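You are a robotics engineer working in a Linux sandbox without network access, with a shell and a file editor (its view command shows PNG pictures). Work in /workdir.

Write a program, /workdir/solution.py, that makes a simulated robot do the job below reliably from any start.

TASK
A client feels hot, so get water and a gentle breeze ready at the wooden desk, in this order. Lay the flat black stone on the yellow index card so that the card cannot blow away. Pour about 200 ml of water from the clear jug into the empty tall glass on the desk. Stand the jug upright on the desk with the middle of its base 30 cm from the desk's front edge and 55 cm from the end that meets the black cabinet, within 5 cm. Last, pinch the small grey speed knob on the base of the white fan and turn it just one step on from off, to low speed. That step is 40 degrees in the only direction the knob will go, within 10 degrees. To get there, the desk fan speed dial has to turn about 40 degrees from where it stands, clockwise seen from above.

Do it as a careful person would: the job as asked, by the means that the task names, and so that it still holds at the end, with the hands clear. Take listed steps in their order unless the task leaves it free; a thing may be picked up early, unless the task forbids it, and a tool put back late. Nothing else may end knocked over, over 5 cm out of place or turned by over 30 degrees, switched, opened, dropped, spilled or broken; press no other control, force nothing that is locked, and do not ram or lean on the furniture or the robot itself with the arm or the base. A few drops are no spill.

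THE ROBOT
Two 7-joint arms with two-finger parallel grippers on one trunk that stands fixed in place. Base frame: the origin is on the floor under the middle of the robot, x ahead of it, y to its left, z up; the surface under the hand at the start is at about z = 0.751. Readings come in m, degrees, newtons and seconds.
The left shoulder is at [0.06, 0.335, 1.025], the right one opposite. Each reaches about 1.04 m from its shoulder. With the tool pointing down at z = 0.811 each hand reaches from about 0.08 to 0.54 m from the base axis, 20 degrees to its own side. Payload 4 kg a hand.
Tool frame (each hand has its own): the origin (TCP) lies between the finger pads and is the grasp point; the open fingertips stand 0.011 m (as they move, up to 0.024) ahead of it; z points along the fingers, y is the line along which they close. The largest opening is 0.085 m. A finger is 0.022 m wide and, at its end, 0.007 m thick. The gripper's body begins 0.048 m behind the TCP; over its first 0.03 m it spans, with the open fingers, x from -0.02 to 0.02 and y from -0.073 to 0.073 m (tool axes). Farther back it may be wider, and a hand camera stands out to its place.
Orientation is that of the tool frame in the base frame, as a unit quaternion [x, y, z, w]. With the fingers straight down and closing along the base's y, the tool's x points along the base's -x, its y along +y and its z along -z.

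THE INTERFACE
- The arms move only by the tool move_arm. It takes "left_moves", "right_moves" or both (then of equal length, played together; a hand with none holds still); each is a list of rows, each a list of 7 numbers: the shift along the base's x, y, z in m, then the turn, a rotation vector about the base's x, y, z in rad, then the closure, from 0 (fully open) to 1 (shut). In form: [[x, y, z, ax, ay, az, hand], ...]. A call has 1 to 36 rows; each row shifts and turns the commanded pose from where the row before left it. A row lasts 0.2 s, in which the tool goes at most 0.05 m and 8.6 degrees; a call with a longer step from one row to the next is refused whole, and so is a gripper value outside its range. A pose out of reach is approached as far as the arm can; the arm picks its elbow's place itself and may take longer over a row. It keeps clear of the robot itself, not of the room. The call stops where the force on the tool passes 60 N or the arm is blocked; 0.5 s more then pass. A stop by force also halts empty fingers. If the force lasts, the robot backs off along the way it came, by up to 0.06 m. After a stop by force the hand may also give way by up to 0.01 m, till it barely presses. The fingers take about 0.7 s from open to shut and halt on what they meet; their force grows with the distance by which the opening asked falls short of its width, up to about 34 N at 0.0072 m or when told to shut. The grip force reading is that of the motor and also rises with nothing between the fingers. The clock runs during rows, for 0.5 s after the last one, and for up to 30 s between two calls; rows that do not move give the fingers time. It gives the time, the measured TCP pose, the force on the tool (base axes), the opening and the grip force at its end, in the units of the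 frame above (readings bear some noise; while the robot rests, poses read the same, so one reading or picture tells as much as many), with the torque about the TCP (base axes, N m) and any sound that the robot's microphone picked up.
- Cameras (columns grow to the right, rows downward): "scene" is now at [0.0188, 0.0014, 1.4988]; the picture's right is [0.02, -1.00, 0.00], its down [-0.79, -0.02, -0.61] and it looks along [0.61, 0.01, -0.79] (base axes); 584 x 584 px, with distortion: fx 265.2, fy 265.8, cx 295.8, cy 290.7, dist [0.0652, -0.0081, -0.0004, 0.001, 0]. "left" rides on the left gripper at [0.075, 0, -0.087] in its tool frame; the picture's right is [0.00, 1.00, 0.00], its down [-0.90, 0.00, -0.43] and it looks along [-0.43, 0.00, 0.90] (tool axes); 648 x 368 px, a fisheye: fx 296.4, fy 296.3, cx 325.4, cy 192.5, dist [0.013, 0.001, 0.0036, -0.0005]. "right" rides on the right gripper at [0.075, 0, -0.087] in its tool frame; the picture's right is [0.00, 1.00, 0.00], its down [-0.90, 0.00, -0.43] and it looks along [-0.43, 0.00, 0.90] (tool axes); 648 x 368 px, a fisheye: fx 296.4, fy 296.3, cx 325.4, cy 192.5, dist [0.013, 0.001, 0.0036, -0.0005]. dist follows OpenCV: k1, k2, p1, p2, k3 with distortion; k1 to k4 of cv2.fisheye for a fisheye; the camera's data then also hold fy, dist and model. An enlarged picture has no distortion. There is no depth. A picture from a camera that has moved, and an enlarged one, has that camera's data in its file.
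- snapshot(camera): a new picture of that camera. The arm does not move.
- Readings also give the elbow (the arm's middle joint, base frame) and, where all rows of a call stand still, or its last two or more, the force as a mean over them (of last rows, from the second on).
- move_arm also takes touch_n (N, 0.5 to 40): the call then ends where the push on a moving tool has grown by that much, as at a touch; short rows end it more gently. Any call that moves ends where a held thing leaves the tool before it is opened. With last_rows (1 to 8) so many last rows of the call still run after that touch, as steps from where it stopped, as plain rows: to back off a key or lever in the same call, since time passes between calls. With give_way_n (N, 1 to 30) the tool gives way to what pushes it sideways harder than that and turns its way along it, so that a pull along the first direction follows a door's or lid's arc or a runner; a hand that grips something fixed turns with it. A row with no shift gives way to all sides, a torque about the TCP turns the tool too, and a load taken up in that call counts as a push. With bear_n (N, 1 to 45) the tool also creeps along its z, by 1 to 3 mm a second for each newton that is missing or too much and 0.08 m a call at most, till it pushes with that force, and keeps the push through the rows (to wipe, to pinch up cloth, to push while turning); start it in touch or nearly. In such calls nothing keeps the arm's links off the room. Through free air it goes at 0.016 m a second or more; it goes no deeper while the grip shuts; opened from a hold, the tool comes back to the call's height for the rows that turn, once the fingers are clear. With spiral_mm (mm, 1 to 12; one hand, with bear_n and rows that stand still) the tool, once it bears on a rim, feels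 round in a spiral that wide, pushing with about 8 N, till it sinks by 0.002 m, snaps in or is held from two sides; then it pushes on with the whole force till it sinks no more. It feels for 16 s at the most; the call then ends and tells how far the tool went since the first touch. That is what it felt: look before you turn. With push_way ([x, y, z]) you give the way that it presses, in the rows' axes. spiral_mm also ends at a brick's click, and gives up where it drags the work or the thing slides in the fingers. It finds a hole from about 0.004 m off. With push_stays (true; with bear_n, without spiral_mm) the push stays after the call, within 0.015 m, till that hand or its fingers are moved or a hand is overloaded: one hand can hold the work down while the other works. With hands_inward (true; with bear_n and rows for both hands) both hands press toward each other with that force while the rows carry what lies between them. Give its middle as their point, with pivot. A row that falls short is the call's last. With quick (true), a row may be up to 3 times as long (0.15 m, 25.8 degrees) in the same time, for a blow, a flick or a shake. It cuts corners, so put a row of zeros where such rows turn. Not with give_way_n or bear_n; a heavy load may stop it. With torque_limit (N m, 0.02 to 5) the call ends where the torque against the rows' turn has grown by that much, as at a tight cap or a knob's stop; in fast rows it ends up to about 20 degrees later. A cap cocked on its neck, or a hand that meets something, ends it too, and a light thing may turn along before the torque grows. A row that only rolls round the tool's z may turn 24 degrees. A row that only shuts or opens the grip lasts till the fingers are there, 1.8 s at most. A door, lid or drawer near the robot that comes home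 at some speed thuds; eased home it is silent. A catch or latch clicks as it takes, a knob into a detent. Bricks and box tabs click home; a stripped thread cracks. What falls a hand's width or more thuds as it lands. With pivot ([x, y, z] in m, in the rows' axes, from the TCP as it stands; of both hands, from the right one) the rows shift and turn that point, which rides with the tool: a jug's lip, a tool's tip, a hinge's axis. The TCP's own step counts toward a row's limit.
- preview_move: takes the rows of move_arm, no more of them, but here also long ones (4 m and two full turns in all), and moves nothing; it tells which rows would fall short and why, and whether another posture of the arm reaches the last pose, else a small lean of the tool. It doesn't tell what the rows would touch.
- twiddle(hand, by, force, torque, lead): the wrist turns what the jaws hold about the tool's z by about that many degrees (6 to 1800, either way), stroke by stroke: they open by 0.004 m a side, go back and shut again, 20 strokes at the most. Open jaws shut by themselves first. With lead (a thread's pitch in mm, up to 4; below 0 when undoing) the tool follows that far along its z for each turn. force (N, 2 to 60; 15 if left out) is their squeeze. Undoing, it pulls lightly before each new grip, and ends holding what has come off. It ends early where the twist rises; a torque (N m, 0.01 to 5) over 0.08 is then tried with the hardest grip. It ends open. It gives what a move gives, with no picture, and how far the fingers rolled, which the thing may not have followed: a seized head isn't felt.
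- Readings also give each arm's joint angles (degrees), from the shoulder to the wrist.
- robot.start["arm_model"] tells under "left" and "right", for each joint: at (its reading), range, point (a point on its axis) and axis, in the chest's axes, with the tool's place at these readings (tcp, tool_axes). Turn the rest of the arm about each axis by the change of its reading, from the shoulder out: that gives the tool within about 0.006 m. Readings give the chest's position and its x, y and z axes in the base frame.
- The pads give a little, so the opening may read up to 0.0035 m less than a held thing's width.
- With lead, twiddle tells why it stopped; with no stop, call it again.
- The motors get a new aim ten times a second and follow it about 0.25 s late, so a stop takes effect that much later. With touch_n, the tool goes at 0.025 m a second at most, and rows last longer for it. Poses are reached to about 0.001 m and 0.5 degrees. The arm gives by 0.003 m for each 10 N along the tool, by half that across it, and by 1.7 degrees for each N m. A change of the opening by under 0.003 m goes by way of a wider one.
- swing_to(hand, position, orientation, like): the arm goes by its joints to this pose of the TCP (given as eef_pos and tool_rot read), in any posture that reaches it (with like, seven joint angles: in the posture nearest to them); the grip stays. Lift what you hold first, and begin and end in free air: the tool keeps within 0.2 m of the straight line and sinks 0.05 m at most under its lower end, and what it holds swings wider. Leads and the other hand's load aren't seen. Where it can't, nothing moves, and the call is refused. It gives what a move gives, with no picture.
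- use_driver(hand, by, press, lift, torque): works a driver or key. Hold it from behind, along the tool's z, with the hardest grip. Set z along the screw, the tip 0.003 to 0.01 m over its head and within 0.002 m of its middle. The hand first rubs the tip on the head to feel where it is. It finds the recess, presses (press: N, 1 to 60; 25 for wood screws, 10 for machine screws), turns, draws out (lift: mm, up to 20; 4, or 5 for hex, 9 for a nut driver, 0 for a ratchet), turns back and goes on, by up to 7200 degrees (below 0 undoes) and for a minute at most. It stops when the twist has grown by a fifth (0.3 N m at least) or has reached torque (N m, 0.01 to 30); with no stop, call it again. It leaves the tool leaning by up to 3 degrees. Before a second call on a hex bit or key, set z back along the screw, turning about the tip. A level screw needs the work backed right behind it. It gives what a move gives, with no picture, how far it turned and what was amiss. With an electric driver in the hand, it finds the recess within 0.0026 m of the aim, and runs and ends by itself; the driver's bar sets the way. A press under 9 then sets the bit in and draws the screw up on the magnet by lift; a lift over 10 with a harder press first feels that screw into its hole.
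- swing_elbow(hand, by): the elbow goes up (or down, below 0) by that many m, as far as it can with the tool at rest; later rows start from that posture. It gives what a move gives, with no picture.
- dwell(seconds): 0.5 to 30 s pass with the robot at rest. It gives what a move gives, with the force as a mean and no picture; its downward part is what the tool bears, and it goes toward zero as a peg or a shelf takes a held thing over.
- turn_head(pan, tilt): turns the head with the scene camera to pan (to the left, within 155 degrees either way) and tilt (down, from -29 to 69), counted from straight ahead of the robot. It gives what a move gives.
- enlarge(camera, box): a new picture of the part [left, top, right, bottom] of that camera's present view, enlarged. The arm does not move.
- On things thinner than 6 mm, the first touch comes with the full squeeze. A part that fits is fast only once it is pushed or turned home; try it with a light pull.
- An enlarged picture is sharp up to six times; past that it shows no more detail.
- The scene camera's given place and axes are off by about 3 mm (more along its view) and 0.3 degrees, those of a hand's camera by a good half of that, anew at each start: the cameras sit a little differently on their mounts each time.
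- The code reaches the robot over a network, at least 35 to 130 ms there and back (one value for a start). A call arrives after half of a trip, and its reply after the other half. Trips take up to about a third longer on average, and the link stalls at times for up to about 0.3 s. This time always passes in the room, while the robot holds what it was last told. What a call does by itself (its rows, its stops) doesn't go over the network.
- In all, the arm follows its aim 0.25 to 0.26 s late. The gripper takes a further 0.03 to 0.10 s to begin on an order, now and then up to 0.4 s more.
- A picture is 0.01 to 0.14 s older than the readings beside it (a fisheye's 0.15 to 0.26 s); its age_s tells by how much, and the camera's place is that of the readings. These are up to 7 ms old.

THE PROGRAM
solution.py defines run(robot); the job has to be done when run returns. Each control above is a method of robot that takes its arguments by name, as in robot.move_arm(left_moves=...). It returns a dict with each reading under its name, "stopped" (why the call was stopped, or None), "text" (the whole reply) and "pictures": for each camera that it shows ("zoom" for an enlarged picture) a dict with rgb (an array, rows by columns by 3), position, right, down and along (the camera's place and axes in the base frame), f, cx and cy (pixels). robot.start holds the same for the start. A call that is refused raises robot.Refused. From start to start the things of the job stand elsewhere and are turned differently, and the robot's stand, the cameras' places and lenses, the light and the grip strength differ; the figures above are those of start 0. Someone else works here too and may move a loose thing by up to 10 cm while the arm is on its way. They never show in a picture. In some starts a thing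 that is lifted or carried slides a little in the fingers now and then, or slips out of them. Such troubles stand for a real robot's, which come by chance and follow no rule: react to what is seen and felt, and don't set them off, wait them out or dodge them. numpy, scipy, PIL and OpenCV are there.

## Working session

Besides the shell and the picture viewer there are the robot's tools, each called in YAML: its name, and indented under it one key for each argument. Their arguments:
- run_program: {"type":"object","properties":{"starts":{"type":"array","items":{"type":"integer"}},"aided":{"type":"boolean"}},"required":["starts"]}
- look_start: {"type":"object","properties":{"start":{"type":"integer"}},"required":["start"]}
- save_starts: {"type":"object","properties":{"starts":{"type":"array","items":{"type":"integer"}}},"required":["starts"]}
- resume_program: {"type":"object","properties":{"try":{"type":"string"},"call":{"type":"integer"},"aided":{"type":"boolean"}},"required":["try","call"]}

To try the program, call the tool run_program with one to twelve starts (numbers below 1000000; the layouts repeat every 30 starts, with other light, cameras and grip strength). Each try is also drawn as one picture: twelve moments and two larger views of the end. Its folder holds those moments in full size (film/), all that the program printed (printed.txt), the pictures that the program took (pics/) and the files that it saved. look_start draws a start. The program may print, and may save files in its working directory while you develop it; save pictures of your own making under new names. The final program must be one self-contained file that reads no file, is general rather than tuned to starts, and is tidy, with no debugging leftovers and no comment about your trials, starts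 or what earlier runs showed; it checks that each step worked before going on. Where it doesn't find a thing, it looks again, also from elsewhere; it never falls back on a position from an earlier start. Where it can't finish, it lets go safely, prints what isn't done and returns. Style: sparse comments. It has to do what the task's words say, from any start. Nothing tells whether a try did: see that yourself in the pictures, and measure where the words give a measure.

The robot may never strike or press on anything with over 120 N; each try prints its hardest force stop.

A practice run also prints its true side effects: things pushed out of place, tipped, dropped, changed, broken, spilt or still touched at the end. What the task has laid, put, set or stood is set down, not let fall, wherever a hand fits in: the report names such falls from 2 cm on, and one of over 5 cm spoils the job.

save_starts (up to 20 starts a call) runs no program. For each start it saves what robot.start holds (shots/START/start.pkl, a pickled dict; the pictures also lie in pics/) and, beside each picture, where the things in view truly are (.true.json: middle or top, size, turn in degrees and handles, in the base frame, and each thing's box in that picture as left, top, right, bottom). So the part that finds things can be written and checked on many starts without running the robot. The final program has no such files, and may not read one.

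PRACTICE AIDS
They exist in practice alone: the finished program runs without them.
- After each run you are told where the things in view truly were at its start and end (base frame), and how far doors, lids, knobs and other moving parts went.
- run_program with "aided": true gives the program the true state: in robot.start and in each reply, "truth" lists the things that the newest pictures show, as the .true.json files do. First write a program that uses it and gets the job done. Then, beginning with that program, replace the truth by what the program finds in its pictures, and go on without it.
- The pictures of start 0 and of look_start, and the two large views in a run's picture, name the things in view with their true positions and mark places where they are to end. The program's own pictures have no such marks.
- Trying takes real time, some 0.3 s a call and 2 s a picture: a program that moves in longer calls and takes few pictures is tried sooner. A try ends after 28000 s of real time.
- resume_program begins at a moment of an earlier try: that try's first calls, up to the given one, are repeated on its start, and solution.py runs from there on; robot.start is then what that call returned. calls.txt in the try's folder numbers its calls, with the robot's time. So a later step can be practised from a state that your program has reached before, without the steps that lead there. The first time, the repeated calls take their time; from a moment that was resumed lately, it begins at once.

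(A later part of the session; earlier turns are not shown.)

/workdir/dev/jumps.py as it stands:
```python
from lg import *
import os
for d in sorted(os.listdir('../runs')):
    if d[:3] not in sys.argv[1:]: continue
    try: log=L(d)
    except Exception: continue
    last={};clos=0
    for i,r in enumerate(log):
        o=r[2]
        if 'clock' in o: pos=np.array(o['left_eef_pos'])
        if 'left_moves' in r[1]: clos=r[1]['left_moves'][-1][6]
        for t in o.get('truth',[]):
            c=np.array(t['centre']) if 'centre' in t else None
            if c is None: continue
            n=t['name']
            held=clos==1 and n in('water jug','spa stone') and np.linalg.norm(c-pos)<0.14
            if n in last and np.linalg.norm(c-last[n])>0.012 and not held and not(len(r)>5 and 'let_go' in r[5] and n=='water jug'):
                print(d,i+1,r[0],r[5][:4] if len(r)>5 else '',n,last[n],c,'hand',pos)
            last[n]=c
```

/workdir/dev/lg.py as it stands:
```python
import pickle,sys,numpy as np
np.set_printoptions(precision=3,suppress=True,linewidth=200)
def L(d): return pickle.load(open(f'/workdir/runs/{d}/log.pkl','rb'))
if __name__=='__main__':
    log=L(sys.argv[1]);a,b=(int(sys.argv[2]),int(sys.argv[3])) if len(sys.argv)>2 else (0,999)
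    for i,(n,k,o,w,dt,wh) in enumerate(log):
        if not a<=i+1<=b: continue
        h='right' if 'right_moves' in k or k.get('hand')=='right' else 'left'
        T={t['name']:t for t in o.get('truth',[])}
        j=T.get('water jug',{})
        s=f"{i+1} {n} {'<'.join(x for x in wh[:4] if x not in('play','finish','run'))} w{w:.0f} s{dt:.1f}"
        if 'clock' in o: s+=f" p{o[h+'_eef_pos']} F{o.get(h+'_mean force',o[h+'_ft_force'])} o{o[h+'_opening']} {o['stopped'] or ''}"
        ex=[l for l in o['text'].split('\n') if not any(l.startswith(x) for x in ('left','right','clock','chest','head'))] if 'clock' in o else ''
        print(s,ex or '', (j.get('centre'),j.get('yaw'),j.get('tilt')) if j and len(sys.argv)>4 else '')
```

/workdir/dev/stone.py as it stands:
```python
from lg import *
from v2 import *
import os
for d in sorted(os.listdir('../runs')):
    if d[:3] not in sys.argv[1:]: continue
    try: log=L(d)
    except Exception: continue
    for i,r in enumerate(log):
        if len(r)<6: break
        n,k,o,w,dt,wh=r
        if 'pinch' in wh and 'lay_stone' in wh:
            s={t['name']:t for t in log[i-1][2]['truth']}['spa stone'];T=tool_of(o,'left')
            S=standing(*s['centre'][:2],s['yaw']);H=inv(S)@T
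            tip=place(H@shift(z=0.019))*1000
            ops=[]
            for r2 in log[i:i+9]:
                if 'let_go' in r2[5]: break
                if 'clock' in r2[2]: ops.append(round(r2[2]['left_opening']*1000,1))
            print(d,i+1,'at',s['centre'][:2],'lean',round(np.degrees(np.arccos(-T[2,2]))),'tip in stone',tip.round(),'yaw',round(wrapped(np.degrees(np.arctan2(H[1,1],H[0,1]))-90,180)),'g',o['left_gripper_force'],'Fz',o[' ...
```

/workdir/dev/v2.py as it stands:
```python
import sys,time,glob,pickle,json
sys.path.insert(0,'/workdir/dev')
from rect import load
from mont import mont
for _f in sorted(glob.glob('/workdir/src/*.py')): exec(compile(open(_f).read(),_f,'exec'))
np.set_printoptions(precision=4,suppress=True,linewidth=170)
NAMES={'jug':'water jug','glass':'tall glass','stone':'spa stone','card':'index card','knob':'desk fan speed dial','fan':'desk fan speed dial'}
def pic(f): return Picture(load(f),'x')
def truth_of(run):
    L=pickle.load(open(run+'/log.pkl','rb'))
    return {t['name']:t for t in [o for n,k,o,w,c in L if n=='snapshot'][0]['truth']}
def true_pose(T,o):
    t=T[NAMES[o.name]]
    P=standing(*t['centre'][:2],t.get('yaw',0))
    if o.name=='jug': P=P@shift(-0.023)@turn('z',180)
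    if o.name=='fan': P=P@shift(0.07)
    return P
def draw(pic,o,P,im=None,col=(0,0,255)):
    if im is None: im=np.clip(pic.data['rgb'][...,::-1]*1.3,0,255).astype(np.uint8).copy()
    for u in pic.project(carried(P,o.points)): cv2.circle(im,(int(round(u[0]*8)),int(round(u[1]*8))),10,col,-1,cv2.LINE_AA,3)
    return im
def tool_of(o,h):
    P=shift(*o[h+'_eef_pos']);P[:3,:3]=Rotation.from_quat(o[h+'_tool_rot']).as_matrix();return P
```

```bash
cd /workdir; grep -H -E "Trouble|Not done|not seen|Poured" runs/012_*/printed.txt; cd dev; python jumps.py 012; python stone.py 012 | head -60
```

```text
runs/012_start31/printed.txt:[65]   held jug not seen scene
runs/012_start31/printed.txt:[69]   held jug not seen scene
runs/012_start31/printed.txt:Poured about 202 ml.
runs/012_start34/printed.txt:Trouble: the left arm was stopped: stopped in row 5 (left hand): the arm was blocked; the commanded pose is now the measured one.
runs/012_start34/printed.txt:[107]   held jug not seen scene
runs/012_start34/printed.txt:[111]   held jug not seen scene
runs/012_start34/printed.txt:Poured about 197 ml.
runs/012_start38/printed.txt:[66]   held jug not seen scene
runs/012_start38/printed.txt:[70]   held jug not seen scene
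runs/012_start38/printed.txt:Poured about 196 ml.
runs/012_start41/printed.txt:[65]   held jug not seen scene
runs/012_start41/printed.txt:[73]   held jug not seen scene
runs/012_start41/printed.txt:Poured about 190 ml.
runs/012_start47/printed.txt:Trouble: the left arm was stopped: stopped in row 5 (left hand): the arm was blocked; the commanded pose is now the measured one.
runs/012_start47/printed.txt:[116]   held jug not seen scene
runs/012_start47/printed.txt:Poured about 199 ml.
runs/012_start48/printed.txt:Poured about 190 ml.
runs/012_start62/printed.txt:Trouble: the left arm was stopped: stopped in row 5 (left hand): the arm was blocked; the commanded pose is now the measured one.
runs/012_start62/printed.txt:[91]   held jug not seen scene
runs/012_start62/printed.txt:Poured about 199 ml.
runs/012_start64/printed.txt:Trouble: the left arm was stopped: stopped in row 5 (left hand): the arm was blocked; the commanded pose is now the measured one.
runs/012_start64/printed.txt:[108]   held jug not seen scene
runs/012_start64/printed.txt:[112]   held jug not seen scene
runs/012_start64/printed.txt:Poured about 193 ml.
runs/012_start66/printed.txt:Poured about 192 ml.
runs/012_start72/printed.txt:Poured about 192 ml.
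runs/012_start73/printed.txt:[87]   held jug not seen scene
runs/012_start73/printed.txt:Poured about 199 ml.
runs/012_start76/printed.txt:Trouble: the left arm was stopped: stopped in row 5 (left hand): the arm was blocked; the commanded pose is now the measured one.
runs/012_start76/printed.txt:Trouble: the left arm was stopped: stopped in row 5 (left hand): the arm was blocked; the commanded pose is now the measured one.
runs/012_start76/printed.txt:Poured about 196 ml.
012_start34 27 move_arm ['play', 'wipe', 'nudge_card', 'lay_stone'] index card [ 0.57  -0.018  0.752] [ 0.587 -0.023  0.752] hand [ 0.59  -0.026  0.777]
012_start47 27 move_arm ['play', 'wipe', 'nudge_card', 'lay_stone'] index card [0.545 0.022 0.752] [0.565 0.016 0.753] hand [0.582 0.01  0.777]
012_start64 27 move_arm ['play', 'wipe', 'nudge_card', 'lay_stone'] index card [ 0.57  -0.018  0.752] [ 0.587 -0.022  0.753] hand [ 0.593 -0.022  0.777]
012_start66 27 move_arm ['play', 'wipe', 'nudge_card', 'lay_stone'] index card [0.598 0.009 0.752] [0.615 0.004 0.752] hand [ 0.638 -0.003  0.777]
012_start73 27 move_arm ['play', 'wipe', 'nudge_card', 'lay_stone'] index card [0.524 0.091 0.752] [0.526 0.113 0.752] hand [0.524 0.131 0.777]
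012_start31 26 at [0.393, 0.172] lean 0 tip in stone [1. 2. 4.] yaw 2 g 36.4 Fz 2.6 [55.5, 55.5, 55.5, 55.5, 55.5, 54.6, 54.6, 54.6] [0.074, 0.056, 0.02]
012_start31 30 at [0.392, 0.172] lean 0 tip in stone [ 2. -0. 42.] yaw 2 g 36.7 Fz -1.4 [55.5, 54.6, 54.6, 54.6, 54.6, 54.6] [0.074, 0.056, 0.02]
012_start31 32 at [0.581, 0.233] lean 0 tip in stone [ 2.  0. 42.] yaw 1 g 33.4 Fz -1.2 [54.6, 54.6, 54.6, 54.6] 
012_start34 41 at [0.337, 0.251] lean 0 tip in stone [1. 2. 3.] yaw -9 g 30.0 Fz 0.2 [54.8, 54.8, 54.8, 54.8, 54.8, 54.8, 54.8, 54.8] 
012_start34 45 at [0.337, 0.249] lean 0 tip in stone [ 0.  0. 41.] yaw -8 g 29.6 Fz -0.9 [54.8, 54.8, 54.8, 54.8, 54.8, 54.8] 
012_start34 47 at [0.587, -0.047] lean 0 tip in stone [ 0.  0. 41.] yaw -9 g 29.1 Fz -1.2 [54.8, 54.8, 54.8, 54.8] 
012_start38 26 at [0.329, 0.258] lean 0 tip in stone [-2. -1.  3.] yaw 7 g 29.7 Fz -0.5 [55.5, 55.5, 55.5, 55.5, 55.5, 55.5, 55.5, 55.5] 
012_start38 30 at [0.329, 0.256] lean 0 tip in stone [-3. -0. 43.] yaw 6 g 29.3 Fz -1.6 [55.5, 55.5, 55.5, 55.5, 55.5, 55.5, 55.5] 
012_start38 33 at [0.55, 0.242] lean 0 tip in stone [-2. -1. 43.] yaw 7 g 29.5 Fz -0.7 [55.5, 55.5, 55.5, 55.5] 
012_start41 26 at [0.373, 0.341] lean 0 tip in stone [-1. -1.  3.] yaw 8 g 40.3 Fz 0.6 [55.6, 55.6, 55.6, 55.6, 55.6, 55.6, 55.6, 55.6] [0.074, 0.056, 0.02]
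012_start41 30 at [0.373, 0.342] lean 0 tip in stone [-1.  0. 44.] yaw 8 g 40.5 Fz -2.1 [55.6, 55.6, 55.6, 55.6, 55.6, 55.6] [0.074, 0.056, 0.02]
012_start41 32 at [0.608, 0.16] lean 0 tip in stone [-1. -0. 43.] yaw 7 g 40.1 Fz -1.9 [55.6, 55.6, 55.6, 55.6] 
012_start47 53 at [0.361, -0.004] lean 0 tip in stone [-1.  1.  3.] yaw -4 g 29.8 Fz -0.6 [54.7, 54.7, 54.7, 54.7, 54.7, 54.4, 54.4, 54.4] 
012_start47 57 at [0.361, -0.004] lean 0 tip in stone [-0.  1. 43.] yaw -4 g 29.8 Fz -1.5 [54.7, 54.4, 54.4, 54.4, 54.4, 54.4] 
012_start47 59 at [0.567, -0.006] lean 0 tip in stone [-1.  0. 44.] yaw -5 g 29.4 Fz -2.1 [54.4, 54.4, 54.4, 54.4] 
012_start48 26 at [0.344, -0.015] lean 0 tip in stone [0. 0. 3.] yaw -1 g 25.8 Fz 1.1 [55.4, 55.4, 55.4, 55.4, 55.4, 54.9, 54.9, 54.9] 
012_start48 30 at [0.343, -0.016] lean 0 tip in stone [ 0.  0. 42.] yaw -1 g 25.5 Fz -0.9 [55.4, 54.9, 54.9, 54.9, 54.9, 54.9] 
012_start48 32 at [0.668, 0.091] lean 0 tip in stone [ 1.  0. 42.] yaw -3 g 24.9 Fz -0.8 [54.9, 54.9, 54.9, 54.9] 
012_start62 26 at [0.38, 0.057] lean 0 tip in stone [-1.  1.  3.] yaw -8 g 31.5 Fz -0.2 [54.7, 54.7, 54.7, 54.7, 54.7, 54.7, 54.7, 54.7] 
012_start62 30 at [0.381, 0.058] lean 0 tip in stone [-2.  0. 42.] yaw -8 g 31.3 Fz -0.8 [54.7, 54.7, 54.7, 54.7, 54.7, 54.7] 
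012_start62 32 at [0.729, 0.172] lean 0 tip in stone [-2.  0. 43.] yaw -9 g 30.9 Fz -2.0 [54.7, 54.7, 54.7, 54.7] 
012_start64 41 at [0.337, 0.251] lean 0 tip in stone [-0. -1.  4.] yaw -9 g 41.9 Fz -0.5 [54.7, 54.7, 54.7, 54.7, 54.7, 54.7, 54.7, 54.7] 
012_start64 45 at [0.337, 0.253] lean 0 tip in stone [ 0.  0. 43.] yaw -8 g 42.0 Fz -1.1 [54.7, 54.7, 54.7, 54.7, 54.7, 54.7] 
012_start64 47 at [0.592, -0.043] lean 0 tip in stone [-0.  0. 42.] yaw -9 g 42.2 Fz -1.4 [54.7, 54.7, 54.7, 54.7] 
012_start66 53 at [0.366, -0.026] lean 0 tip in stone [ 0. -4.  3.] yaw 6 g 41.6 Fz -0.5 [55.3, 55.3, 55.3, 55.3, 55.3, 55.3, 55.3, 55.3] 
012_start66 57 at [0.368, -0.025] lean 0 tip in stone [ 0. -1. 43.] yaw 4 g 41.9 Fz -1.0 [55.3, 55.3, 55.3, 55.3, 55.3, 55.3] 
012_start66 59 at [0.625, -0.024] lean 0 tip in stone [-0. -0. 43.] yaw 5 g 41.9 Fz -1.7 [55.3, 55.3, 55.3, 55.3] 
012_start72 27 at [0.355, 0.35] lean 0 tip in stone [-3. -1.  3.] yaw -13 g 32.4 Fz 0.0 [54.6, 54.6, 54.6, 54.6, 54.6, 54.6, 54.6, 54.6] 
012_start72 31 at [0.354, 0.351] lean 0 tip in stone [-2.  1. 43.] yaw -13 g 32.6 Fz -1.5 [54.6, 54.6, 54.6, 54.6, 54.6, 54.6, 54.6] 
012_start72 34 at [0.627, 0.212] lean 0 tip in stone [-3.  1. 43.] yaw -12 g 31.6 Fz -1.8 [54.6, 54.6, 54.6, 54.6] 
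012_start73 47 at [0.452, 0.289] lean 0 tip in stone [-1.  1.  3.] yaw -10 g 20.2 Fz -0.4 [54.7, 54.7, 54.7, 54.7, 54.7, 54.1, 54.1, 54.1] 
012_start73 51 at [0.452, 0.289] lean 0 tip in stone [-1.  0. 43.] yaw -9 g 20.7 Fz -1.2 [54.7, 54.1, 54.1, 54.1, 54.1, 54.1, 54.1] 
012_start73 54 at [0.552, 0.126] lean 0 tip in stone [-1.  0. 43.] yaw -8 g 20.3 Fz -1.3 [54.1, 54.1, 54.1, 54.1] 
012_start76 26 at [0.238, 0.107] lean 0 tip in stone [-4. -4.  3.] yaw -2 g 38.1 Fz 0.4 [55.0, 55.0, 55.0, 55.0, 55.0, 53.8, 53.8, 54.4] 
012_start76 30 at [0.237, 0.104] lean 0 tip in stone [-4. -0. 43.] yaw -2 g 38.3 Fz -0.9 [55.0, 53.8, 53.8, 54.4, 54.4, 54.4, 54.4] 
012_start76 33 at [0.66, 0.199] lean 0 tip in stone [-3.  1. 42.] yaw -6 g 35.0 Fz -1.5 [54.4, 54.4, 54.4, 54.4] 
```

```bash
cd /workdir/dev; cat inhand.py lg.py ds.py jumps.py stone.py
```

```text
from lg import *
from v2 import *
from scipy.optimize import least_squares
def jug_true(j):
    c=np.array(j['centre']);d=np.array(j['handles'][0])-c
    def res(v):
        R=Rotation.from_rotvec(v).as_matrix()
        return np.r_[(R@[-0.081,0,0.029]-d)/0.001,(np.degrees(np.arccos(np.clip(R[2,2],-1,1)))-j['tilt'])/0.5,wrapped(np.degrees(np.arctan2(-R[1,0],-R[0,0]))-j['yaw'])/0.5]
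    R0=(turn('z',j['yaw']+180.)@turn('y',float(j['tilt'])))[:3,:3]
    best=min((least_squares(res,Rotation.from_matrix(R0@turn('x',a)[:3,:3]).as_rotvec()) for a in (-8.,8.)),key=lambda r:r.cost)
    P=np.eye(4);P[:3,:3]=Rotation.from_rotvec(best.x).as_matrix();P[:3,3]=c-P[:3,:3]@[-0.023,0,0.105]
    return P,best.cost
def tool(o,h='left'):
    P=shift(*o[h+'_eef_pos']);P[:3,:3]=Rotation.from_quat(o[h+'_tool_rot']).as_matrix();return P
if __name__=='__main__':
  for d in sys.argv[1:]:
    log=L(d);print(d);H0=None
    for i,(n,k,o,w,dt,wh) in enumerate(log):
        rows=k.get('left_moves')
        if rows is None: continue
        if rows[-1][6]!=1 or o['left_opening']>0.04: H0=None;continue
        j={t['name']:t for t in o['truth']}.get('water jug')
        if j is None: continue
        J,c=jug_true(j);T=tool(o);H=inv(T)@J
        if H0 is None: H0=H
        if 'dose' in wh and i%2: continue
        rv=Rotation.from_matrix(H[:3,:3]@H0[:3,:3].T).as_rotvec(degrees=True)
        low=carried(J,ring(0.058,0))[:,2].min()-DESK
        print(f" {i+1:3d} {wh[2]:10s} o{o['left_opening']*1000:.1f} tool-rot",rv.round(),'tcp in jug',(place(inv(H))*1000).round(),'lean fwd/side',np.degrees(np.arcsin([-J[2,0],J[2,1]])).round(),f'foot {low*1000:.0f}',f'F{o["left_ft_force"][2]}','T',(T[:3,:3].T@o['left_ft_torque']).round(2),f'g{o["left_gripper_force"]}')
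import pickle,sys,numpy as np
np.set_printoptions(precision=3,suppress=True,linewidth=200)
def L(d): return pickle.load(open(f'/workdir/runs/{d}/log.pkl','rb'))
if __name__=='__main__':
    log=L(sys.argv[1]);a,b=(int(sys.argv[2]),int(sys.argv[3])) if len(sys.argv)>2 else (0,999)
    for i,(n,k,o,w,dt,wh) in enumerate(log):
        if not a<=i+1<=b: continue
        h='right' if 'right_moves' in k or k.get('hand')=='right' else 'left'
        T={t['name']:t for t in o.get('truth',[])}
        j=T.get('water jug',{})
        s=f"{i+1} {n} {'<'.join(x for x in wh[:4] if x not in('play','finish','run'))} w{w:.0f} s{dt:.1f}"
        if 'clock' in o: s+=f" p{o[h+'_eef_pos']} F{o.get(h+'_mean force',o[h+'_ft_force'])} o{o[h+'_opening']} {o['stopped'] or ''}"
        ex=[l for l in o['text'].split('\n') if not any(l.startswith(x) for x in ('left','right','clock','chest','head'))] if 'clock' in o else ''
        print(s,ex or '', (j.get('centre'),j.get('yaw'),j.get('tilt')) if j and len(sys.argv)>4 else '')
"""Pictures of the runs with the truth and the tool's pose beside them."""
from lg import *
from inhand import *
import os
def items(*batches):
    for d in sorted(os.listdir('/workdir/runs')):
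        if not any(d.startswith(b) for b in batches): continue
        log=L(d);fs=[f for f in sorted(glob.glob(f'/workdir/runs/{d}/pics/*.png')) if '/000_' not in f]
        calls=[(i,r) for i,r in enumerate(log) if r[0] in('snapshot','enlarge')]
        if len(fs)!=len(calls): print('mismatch',d,len(fs),len(calls));continue
        for f,(i,r) in zip(fs,calls):
            T={}
            for r2 in log[max(0,i-1):i+1]: T.update({t['name']:t for t in r2[2].get('truth',[])})
            mv=next((r2[2] for r2 in log[:i][::-1] if 'left_eef_pos' in r2[2]),None)
            yield SimpleNamespace(run=d,call=i+1,f=f,where=r[5],T=T,tool=tool_of(mv,'left') if mv else None,reading=mv)
from lg import *
import os
for d in sorted(os.listdir('../runs')):
    if d[:3] not in sys.argv[1:]: continue
    try: log=L(d)
    except Exception: continue
    last={};clos=0
    for i,r in enumerate(log):
        o=r[2]
        if 'clock' in o: pos=np.array(o['left_eef_pos'])
        if 'left_moves' in r[1]: clos=r[1]['left_moves'][-1][6]
        for t in o.get('truth',[]):
            c=np.array(t['centre']) if 'centre' in t else None
            if c is None: continue
            n=t['name']
            held=clos==1 and n in('water jug','spa stone') and np.linalg.norm(c-pos)<0.14
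            if n in last and np.linalg.norm(c-last[n])>0.012 and not held and not(len(r)>5 and 'let_go' in r[5] and n=='water jug'):
                print(d,i+1,r[0],r[5][:4] if len(r)>5 else '',n,last[n],c,'hand',pos)
            last[n]=c
from lg import *
from v2 import *
import os
for d in sorted(os.listdir('../runs')):
    if d[:3] not in sys.argv[1:]: continue
    try: log=L(d)
    except Exception: continue
    for i,r in enumerate(log):
        if len(r)<6: break
        n,k,o,w,dt,wh=r
        if 'pinch' in wh and 'lay_stone' in wh:
            s={t['name']:t for t in log[i-1][2]['truth']}['spa stone'];T=tool_of(o,'left')
            S=standing(*s['centre'][:2],s['yaw']);H=inv(S)@T
            tip=place(H@shift(z=0.019))*1000
            ops=[]
            for r2 in log[i:i+9]:
                if 'let_go' in r2[5]: break
                if 'clock' in r2[2]: ops.append(round(r2[2]['left_opening']*1000,1))
            print(d,i+1,'at',s['centre'][:2],'lean',round(np.degrees(np.arccos(-T[2,2]))),'tip in stone',tip.round(),'yaw',round(wrapped(np.degrees(np.arctan2(H[1,1],H[0,1]))-90,180)),'g',o['left_gripper_force'],'Fz',o['left_ft_force'][2],ops, s['size'] if i<30 and d.endswith('1') else '')
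```

```bash
cd /workdir/dev; python - <<'E'
from lg import *
import os
for d in sorted(os.listdir('../runs')):
    if not d.startswith('012'): continue
    log=L(d)
    for i,r in enumerate(log):
        o=r[2]
        if o.get('stopped') and 'touch_n' not in r[1]:
            print(d,i+1,r[5],o['left_eef_pos'],o['left_ft_force'],o['left_opening'],o['stopped'],o['left_joint angles'])
            print('   rows',np.array(r[1].get('left_moves'))[:,:6].sum(0),len(r[1].get('left_moves')))
E
python lg.py 012_start64 45 75 1
```

```text
012_start34 28 ['play', 'wipe', 'nudge_card', 'lay_stone', 'finish', 'run'] [0.5904, -0.0251, 0.7797] [-0.1, -0.1, -0.2] 0.0021 stopped in row 4 (left hand): the held thing left the tool; the commanded pose is now the measured one [20.6, 64.0, -33.5, 57.9, -147.3, -66.4, 31.6]
   rows [0.    0.    0.024 0.    0.    0.   ] 8
012_start34 75 ['play', 'go', 'take', 'move_jug', 'pour', 'finish'] [0.9017, 0.0244, 0.9502] [0.6, 0.7, -4.5] 0.0099 stopped in row 5 (left hand): the arm was blocked; the commanded pose is now the measured one [26.0, 65.9, 4.0, 27.5, 16.6, 47.8, -28.1]
   rows [0.   0.   0.03 0.   0.   0.  ] 5
012_start47 28 ['play', 'wipe', 'nudge_card', 'lay_stone', 'finish', 'run'] [0.5821, 0.011, 0.7794] [0.7, -0.3, -0.1] 0.002 stopped in row 4 (left hand): the held thing left the tool; the commanded pose is now the measured one [31.2, 56.0, 0.0, 67.1, -0.1, 57.1, -39.6]
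   rows [0.    0.    0.024 0.    0.    0.   ] 8
012_start47 34 ['play', 'wipe', 'nudge_card', 'lay_stone', 'finish', 'run'] [0.5804, 0.0096, 0.779] [-1.3, -0.6, 1.0] 0.0022 stopped in row 4 (left hand): the held thing left the tool; the commanded pose is now the measured one [31.6, 55.9, 0.3, 67.3, -0.4, 56.9, -40.1]
   rows [0.    0.    0.024 0.    0.    0.   ] 8
012_start47 40 ['play', 'wipe', 'nudge_card', 'lay_stone', 'finish', 'run'] [0.5805, 0.0111, 0.7788] [-0.5, -0.9, 0.0] 0.0021 stopped in row 4 (left hand): the held thing left the tool; the commanded pose is now the measured one [31.5, 55.9, 0.5, 67.5, -0.8, 56.7, -40.1]
   rows [0.    0.    0.024 0.    0.    0.   ] 8
012_start47 87 ['play', 'go', 'take', 'move_jug', 'pour', 'finish'] [0.8508, 0.0557, 0.9435] [-0.3, 1.4, -3.9] 0.0085 stopped in row 5 (left hand): the arm was blocked; the commanded pose is now the measured one [12.0, 66.6, -24.0, 21.6, 14.6, 65.9, 18.2]
   rows [0.   0.   0.03 0.   0.   0.  ] 5
012_start62 60 ['play', 'go', 'take', 'move_jug', 'pour', 'finish'] [0.7575, -0.0846, 0.9429] [-0.8, -0.6, -4.8] 0.0086 stopped in row 5 (left hand): the arm was blocked; the commanded pose is now the measured one [26.7, 57.5, -9.0, 39.7, 5.5, 54.9, 5.2]
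   rows [0.   0.   0.03 0.   0.   0.  ] 5
012_start64 28 ['play', 'wipe', 'nudge_card', 'lay_stone', 'finish', 'run'] [0.5934, -0.0218, 0.7788] [0.1, 0.4, 0.1] 0.0019 stopped in row 4 (left hand): the held thing left the tool; the commanded pose is now the measured one [20.6, 63.6, -32.2, 58.3, -148.4, -65.6, 31.2]
   rows [0.    0.    0.024 0.    0.    0.   ] 8
012_start64 75 ['play', 'go', 'take', 'move_jug', 'pour', 'finish'] [0.9011, 0.0242, 0.9493] [-0.1, 0.3, -4.4] 0.0101 stopped in row 5 (left hand): the arm was blocked; the commanded pose is now the measured one [31.8, 66.2, 30.9, 29.8, -14.9, 46.4, -16.8]
   rows [0.   0.   0.03 0.   0.   0.  ] 5
012_start66 28 ['play', 'wipe', 'nudge_card', 'lay_stone', 'finish', 'run'] [0.6367, -0.0027, 0.7778] [0.5, -0.5, 0.3] 0.0019 stopped in row 3 (left hand): the held thing left the tool; the commanded pose is now the measured one [16.4, 69.8, -42.6, 48.4, -138.5, -73.3, 19.0]
   rows [0.    0.    0.024 0.    0.    0.   ] 8
012_start66 34 ['play', 'wipe', 'nudge_card', 'lay_stone', 'finish', 'run'] [0.6358, -0.0027, 0.7791] [0.0, 0.0, 1.0] 0.0019 stopped in row 4 (left hand): the held thing left the tool; the commanded pose is now the measured one [16.1, 69.9, -43.5, 48.6, -137.8, -73.6, 15.9]
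   rows [0.    0.    0.024 0.    0.    0.   ] 8
012_start66 40 ['play', 'wipe', 'nudge_card', 'lay_stone', 'finish', 'run'] [0.6355, -0.0031, 0.7778] [-0.4, -0.8, -0.1] 0.0019 stopped in row 4 (left hand): the held thing left the tool; the commanded pose is now the measured one [15.9, 70.5, -44.7, 48.0, -136.9, -74.4, 15.7]
   rows [0.    0.    0.024 0.    0.    0.   ] 8
012_start76 61 ['play', 'go', 'take', 'move_jug', 'pour', 'finish'] [0.8413, -0.0018, 0.9417] [-1.6, 1.2, -0.7] 0.0085 stopped in row 5 (left hand): the arm was blocked; the commanded pose is now the measured one [19.5, 68.6, -18.1, 16.3, 14.6, 67.5, 6.2]
   rows [0.   0.   0.03 0.   0.   0.  ] 5
012_start76 85 ['play', 'go', 'take', 'move_jug', 'pour', 'finish'] [0.8707, 0.0818, 0.9432] [1.4, -0.7, -3.8] 0.0083 stopped in row 5 (left hand): the arm was blocked; the commanded pose is now the measured one [16.6, 68.0, -11.8, 16.9, 15.6, 67.5, -13.5]
   rows [0.   0.   0.03 0.   0.   0.  ] 5
45 move_arm open<pinch<check_hold w2 s0.8 p[0.3369, 0.2529, 0.8132] F[-0.05, 0.37, -1.18] o0.0547   ([0.928, 0.061, 0.856], -19.0, 0)
46 move_arm go<carry<lay_stone w10 s7.0 p[0.592, -0.0433, 0.8117] F[-0.3, 0.3, -1.4] o0.0547   ([0.928, 0.061, 0.856], -19.0, 0)
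47 move_arm open<pinch<check_hold w2 s0.7 p[0.5924, -0.043, 0.8124] F[-0.08, -0.39, -1.41] o0.0547   ([0.928, 0.061, 0.856], -19.0, 0)
48 snapshot snapshot<lay_stone w2 s0.0  ([0.928, 0.061, 0.856], -19.0, 0)
49 move_arm go<set_down<lay_stone w2 s1.4 p[0.5924, -0.0493, 0.8116] F[-0.1, 0.4, -1.3] o0.0547   ([0.928, 0.061, 0.856], -19.0, 0)
50 move_arm go<set_down<lay_stone w4 s3.1 p[0.5924, -0.0505, 0.7763] F[0.6, 0.5, -0.5] o0.0547 stopped in row 13 (left hand): the force on the tool changed by as much as was asked; the commanded pose now lies on the row's line, as far along as the tool got ["stopped in row 13 (left hand): the force on the tool changed by as much as was asked; the commanded pose now lies on the row's line, as far along as the tool got"] ([0.928, 0.061, 0.856], -19.0, 0)
51 move_arm go<set_down<lay_stone w1 s1.0 p[0.5908, -0.0475, 0.7765] F[-0.4, -0.1, -1.2] o0.0547   ([0.928, 0.061, 0.856], -19.0, 0)
52 move_arm give_way<let_go<set_down w3 s1.3 p[0.5908, -0.0477, 0.7764] F[0.14, -0.05, -1.43] o0.0547   ([0.928, 0.061, 0.856], -19.0, 0)
53 move_arm open<let_go<set_down w1 s1.2 p[0.5909, -0.0479, 0.7767] F[-0.11, -0.15, -0.22] o0.0852   ([0.928, 0.061, 0.856], -19.0, 0)
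54 move_arm give_way<let_go<set_down w2 s1.3 p[0.5909, -0.0479, 0.7765] F[-0.09, -0.13, 0.06] o0.0852   ([0.928, 0.061, 0.856], -19.0, 0)
55 move_arm go<let_go<set_down w1 s1.2 p[0.5898, -0.0477, 0.7868] F[0.1, -0.7, -0.6] o0.0852   ([0.928, 0.061, 0.856], -19.0, 0)
56 move_arm give_way<let_go<set_down w1 s1.3 p[0.5897, -0.0476, 0.7859] F[0.13, 0.03, 0.12] o0.0852   ([0.928, 0.061, 0.856], -19.0, 0)
57 move_arm go<let_go<set_down w2 s1.4 p[0.5904, -0.0468, 0.8062] F[-0.5, 0.4, 0.4] o0.0852   ([0.928, 0.061, 0.856], -19.0, 0)
58 move_arm give_way<let_go<set_down w1 s1.4 p[0.5903, -0.0468, 0.8065] F[-0.03, 0.05, -0.09] o0.0852   ([0.928, 0.061, 0.856], -19.0, 0)
59 move_arm go<let_go<set_down w2 s1.5 p[0.592, -0.0474, 0.8362] F[-0.1, 0.6, 0.6] o0.0852   ([0.928, 0.061, 0.856], -19.0, 0)
60 move_arm give_way<let_go<set_down w1 s1.4 p[0.5921, -0.0473, 0.8361] F[0.13, 0.16, -0.18] o0.0852   ([0.928, 0.061, 0.856], -19.0, 0)
61 move_arm go<let_go<set_down w2 s1.7 p[0.5913, -0.0472, 0.8771] F[0.1, 0.5, 0.5] o0.0852   ([0.928, 0.061, 0.856], -19.0, 0)
62 move_arm go<park<clear w4 s2.6 p[0.466, 0.0429, 1.0827] F[0.6, 0.4, 0.2] o0.0852   ([0.928, 0.061, 0.856], -19.0, 0)
63 swing_to swing<park<clear w5 s4.9 p[0.3001, 0.4898, 1.2103] F[0.7, 0.2, 0.4] o0.0852   ([0.928, 0.061, 0.856], -19.0, 0)
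64 enlarge enlarged<close_up<glance<locate w2 s0.0  ([0.928, 0.061, 0.856], -19.0, 0)
65 enlarge enlarged<close_up<glance<locate w2 s0.0  ([0.928, 0.061, 0.856], -19.0, 0)
66 enlarge enlarged<close_up<glance<locate w2 s0.0  ([0.928, 0.061, 0.856], -19.0, 0)
67 enlarge enlarged<close_up<glance<locate w2 s0.0  ([0.928, 0.061, 0.856], -19.0, 0)
68 move_arm open<hover<take w23 s32.1 p[0.3003, 0.4896, 1.2103] F[-0.11, -0.14, 0.12] o0.0362   ([0.928, 0.061, 0.856], -19.0, 0)
69 swing_to swing<hover<take<move_jug w6 s4.8 p[0.6423, 0.1302, 1.0797] F[0.5, 0.5, 0.5] o0.0362   ([0.928, 0.061, 0.856], -19.0, 0)
70 move_arm go<hover<take w3 s2.4 p[0.8297, 0.0369, 1.0177] F[0.5, 0.5, -0.3] o0.0362   ([0.928, 0.061, 0.856], -19.0, 0)
71 snapshot snapshot<hover<take<move_jug w3 s0.0  ([0.928, 0.061, 0.856], -19.0, 0)
72 move_arm go<hover<take w2 s1.4 p[0.8319, 0.0286, 1.019] F[0.2, 0.7, 0.2] o0.0362   ([0.928, 0.061, 0.856], -19.0, 0)
73 move_arm go<feel_to<take w8 s4.9 p[0.904, 0.0224, 0.9469] F[-0.3, -0.2, 0.5] o0.0362   ([0.928, 0.061, 0.856], -19.0, 0)
74 move_arm open<pinch<take w3 s1.1 p[0.904, 0.025, 0.9485] F[1.06, 1.44, 1.79] o0.0117   ([0.928, 0.061, 0.856], -19.0, 0)
75 move_arm go<take<move_jug w5 s2.1 p[0.9011, 0.0242, 0.9493] F[-0.1, 0.3, -4.4] o0.0101 stopped in row 5 (left hand): the arm was blocked; the commanded pose is now the measured one ['stops so far: 1', 'stopped in row 5 (left hand): the arm was blocked; the commanded pose is now the measured one'] ([0.926, 0.059, 0.856], -21.0, 0)
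```

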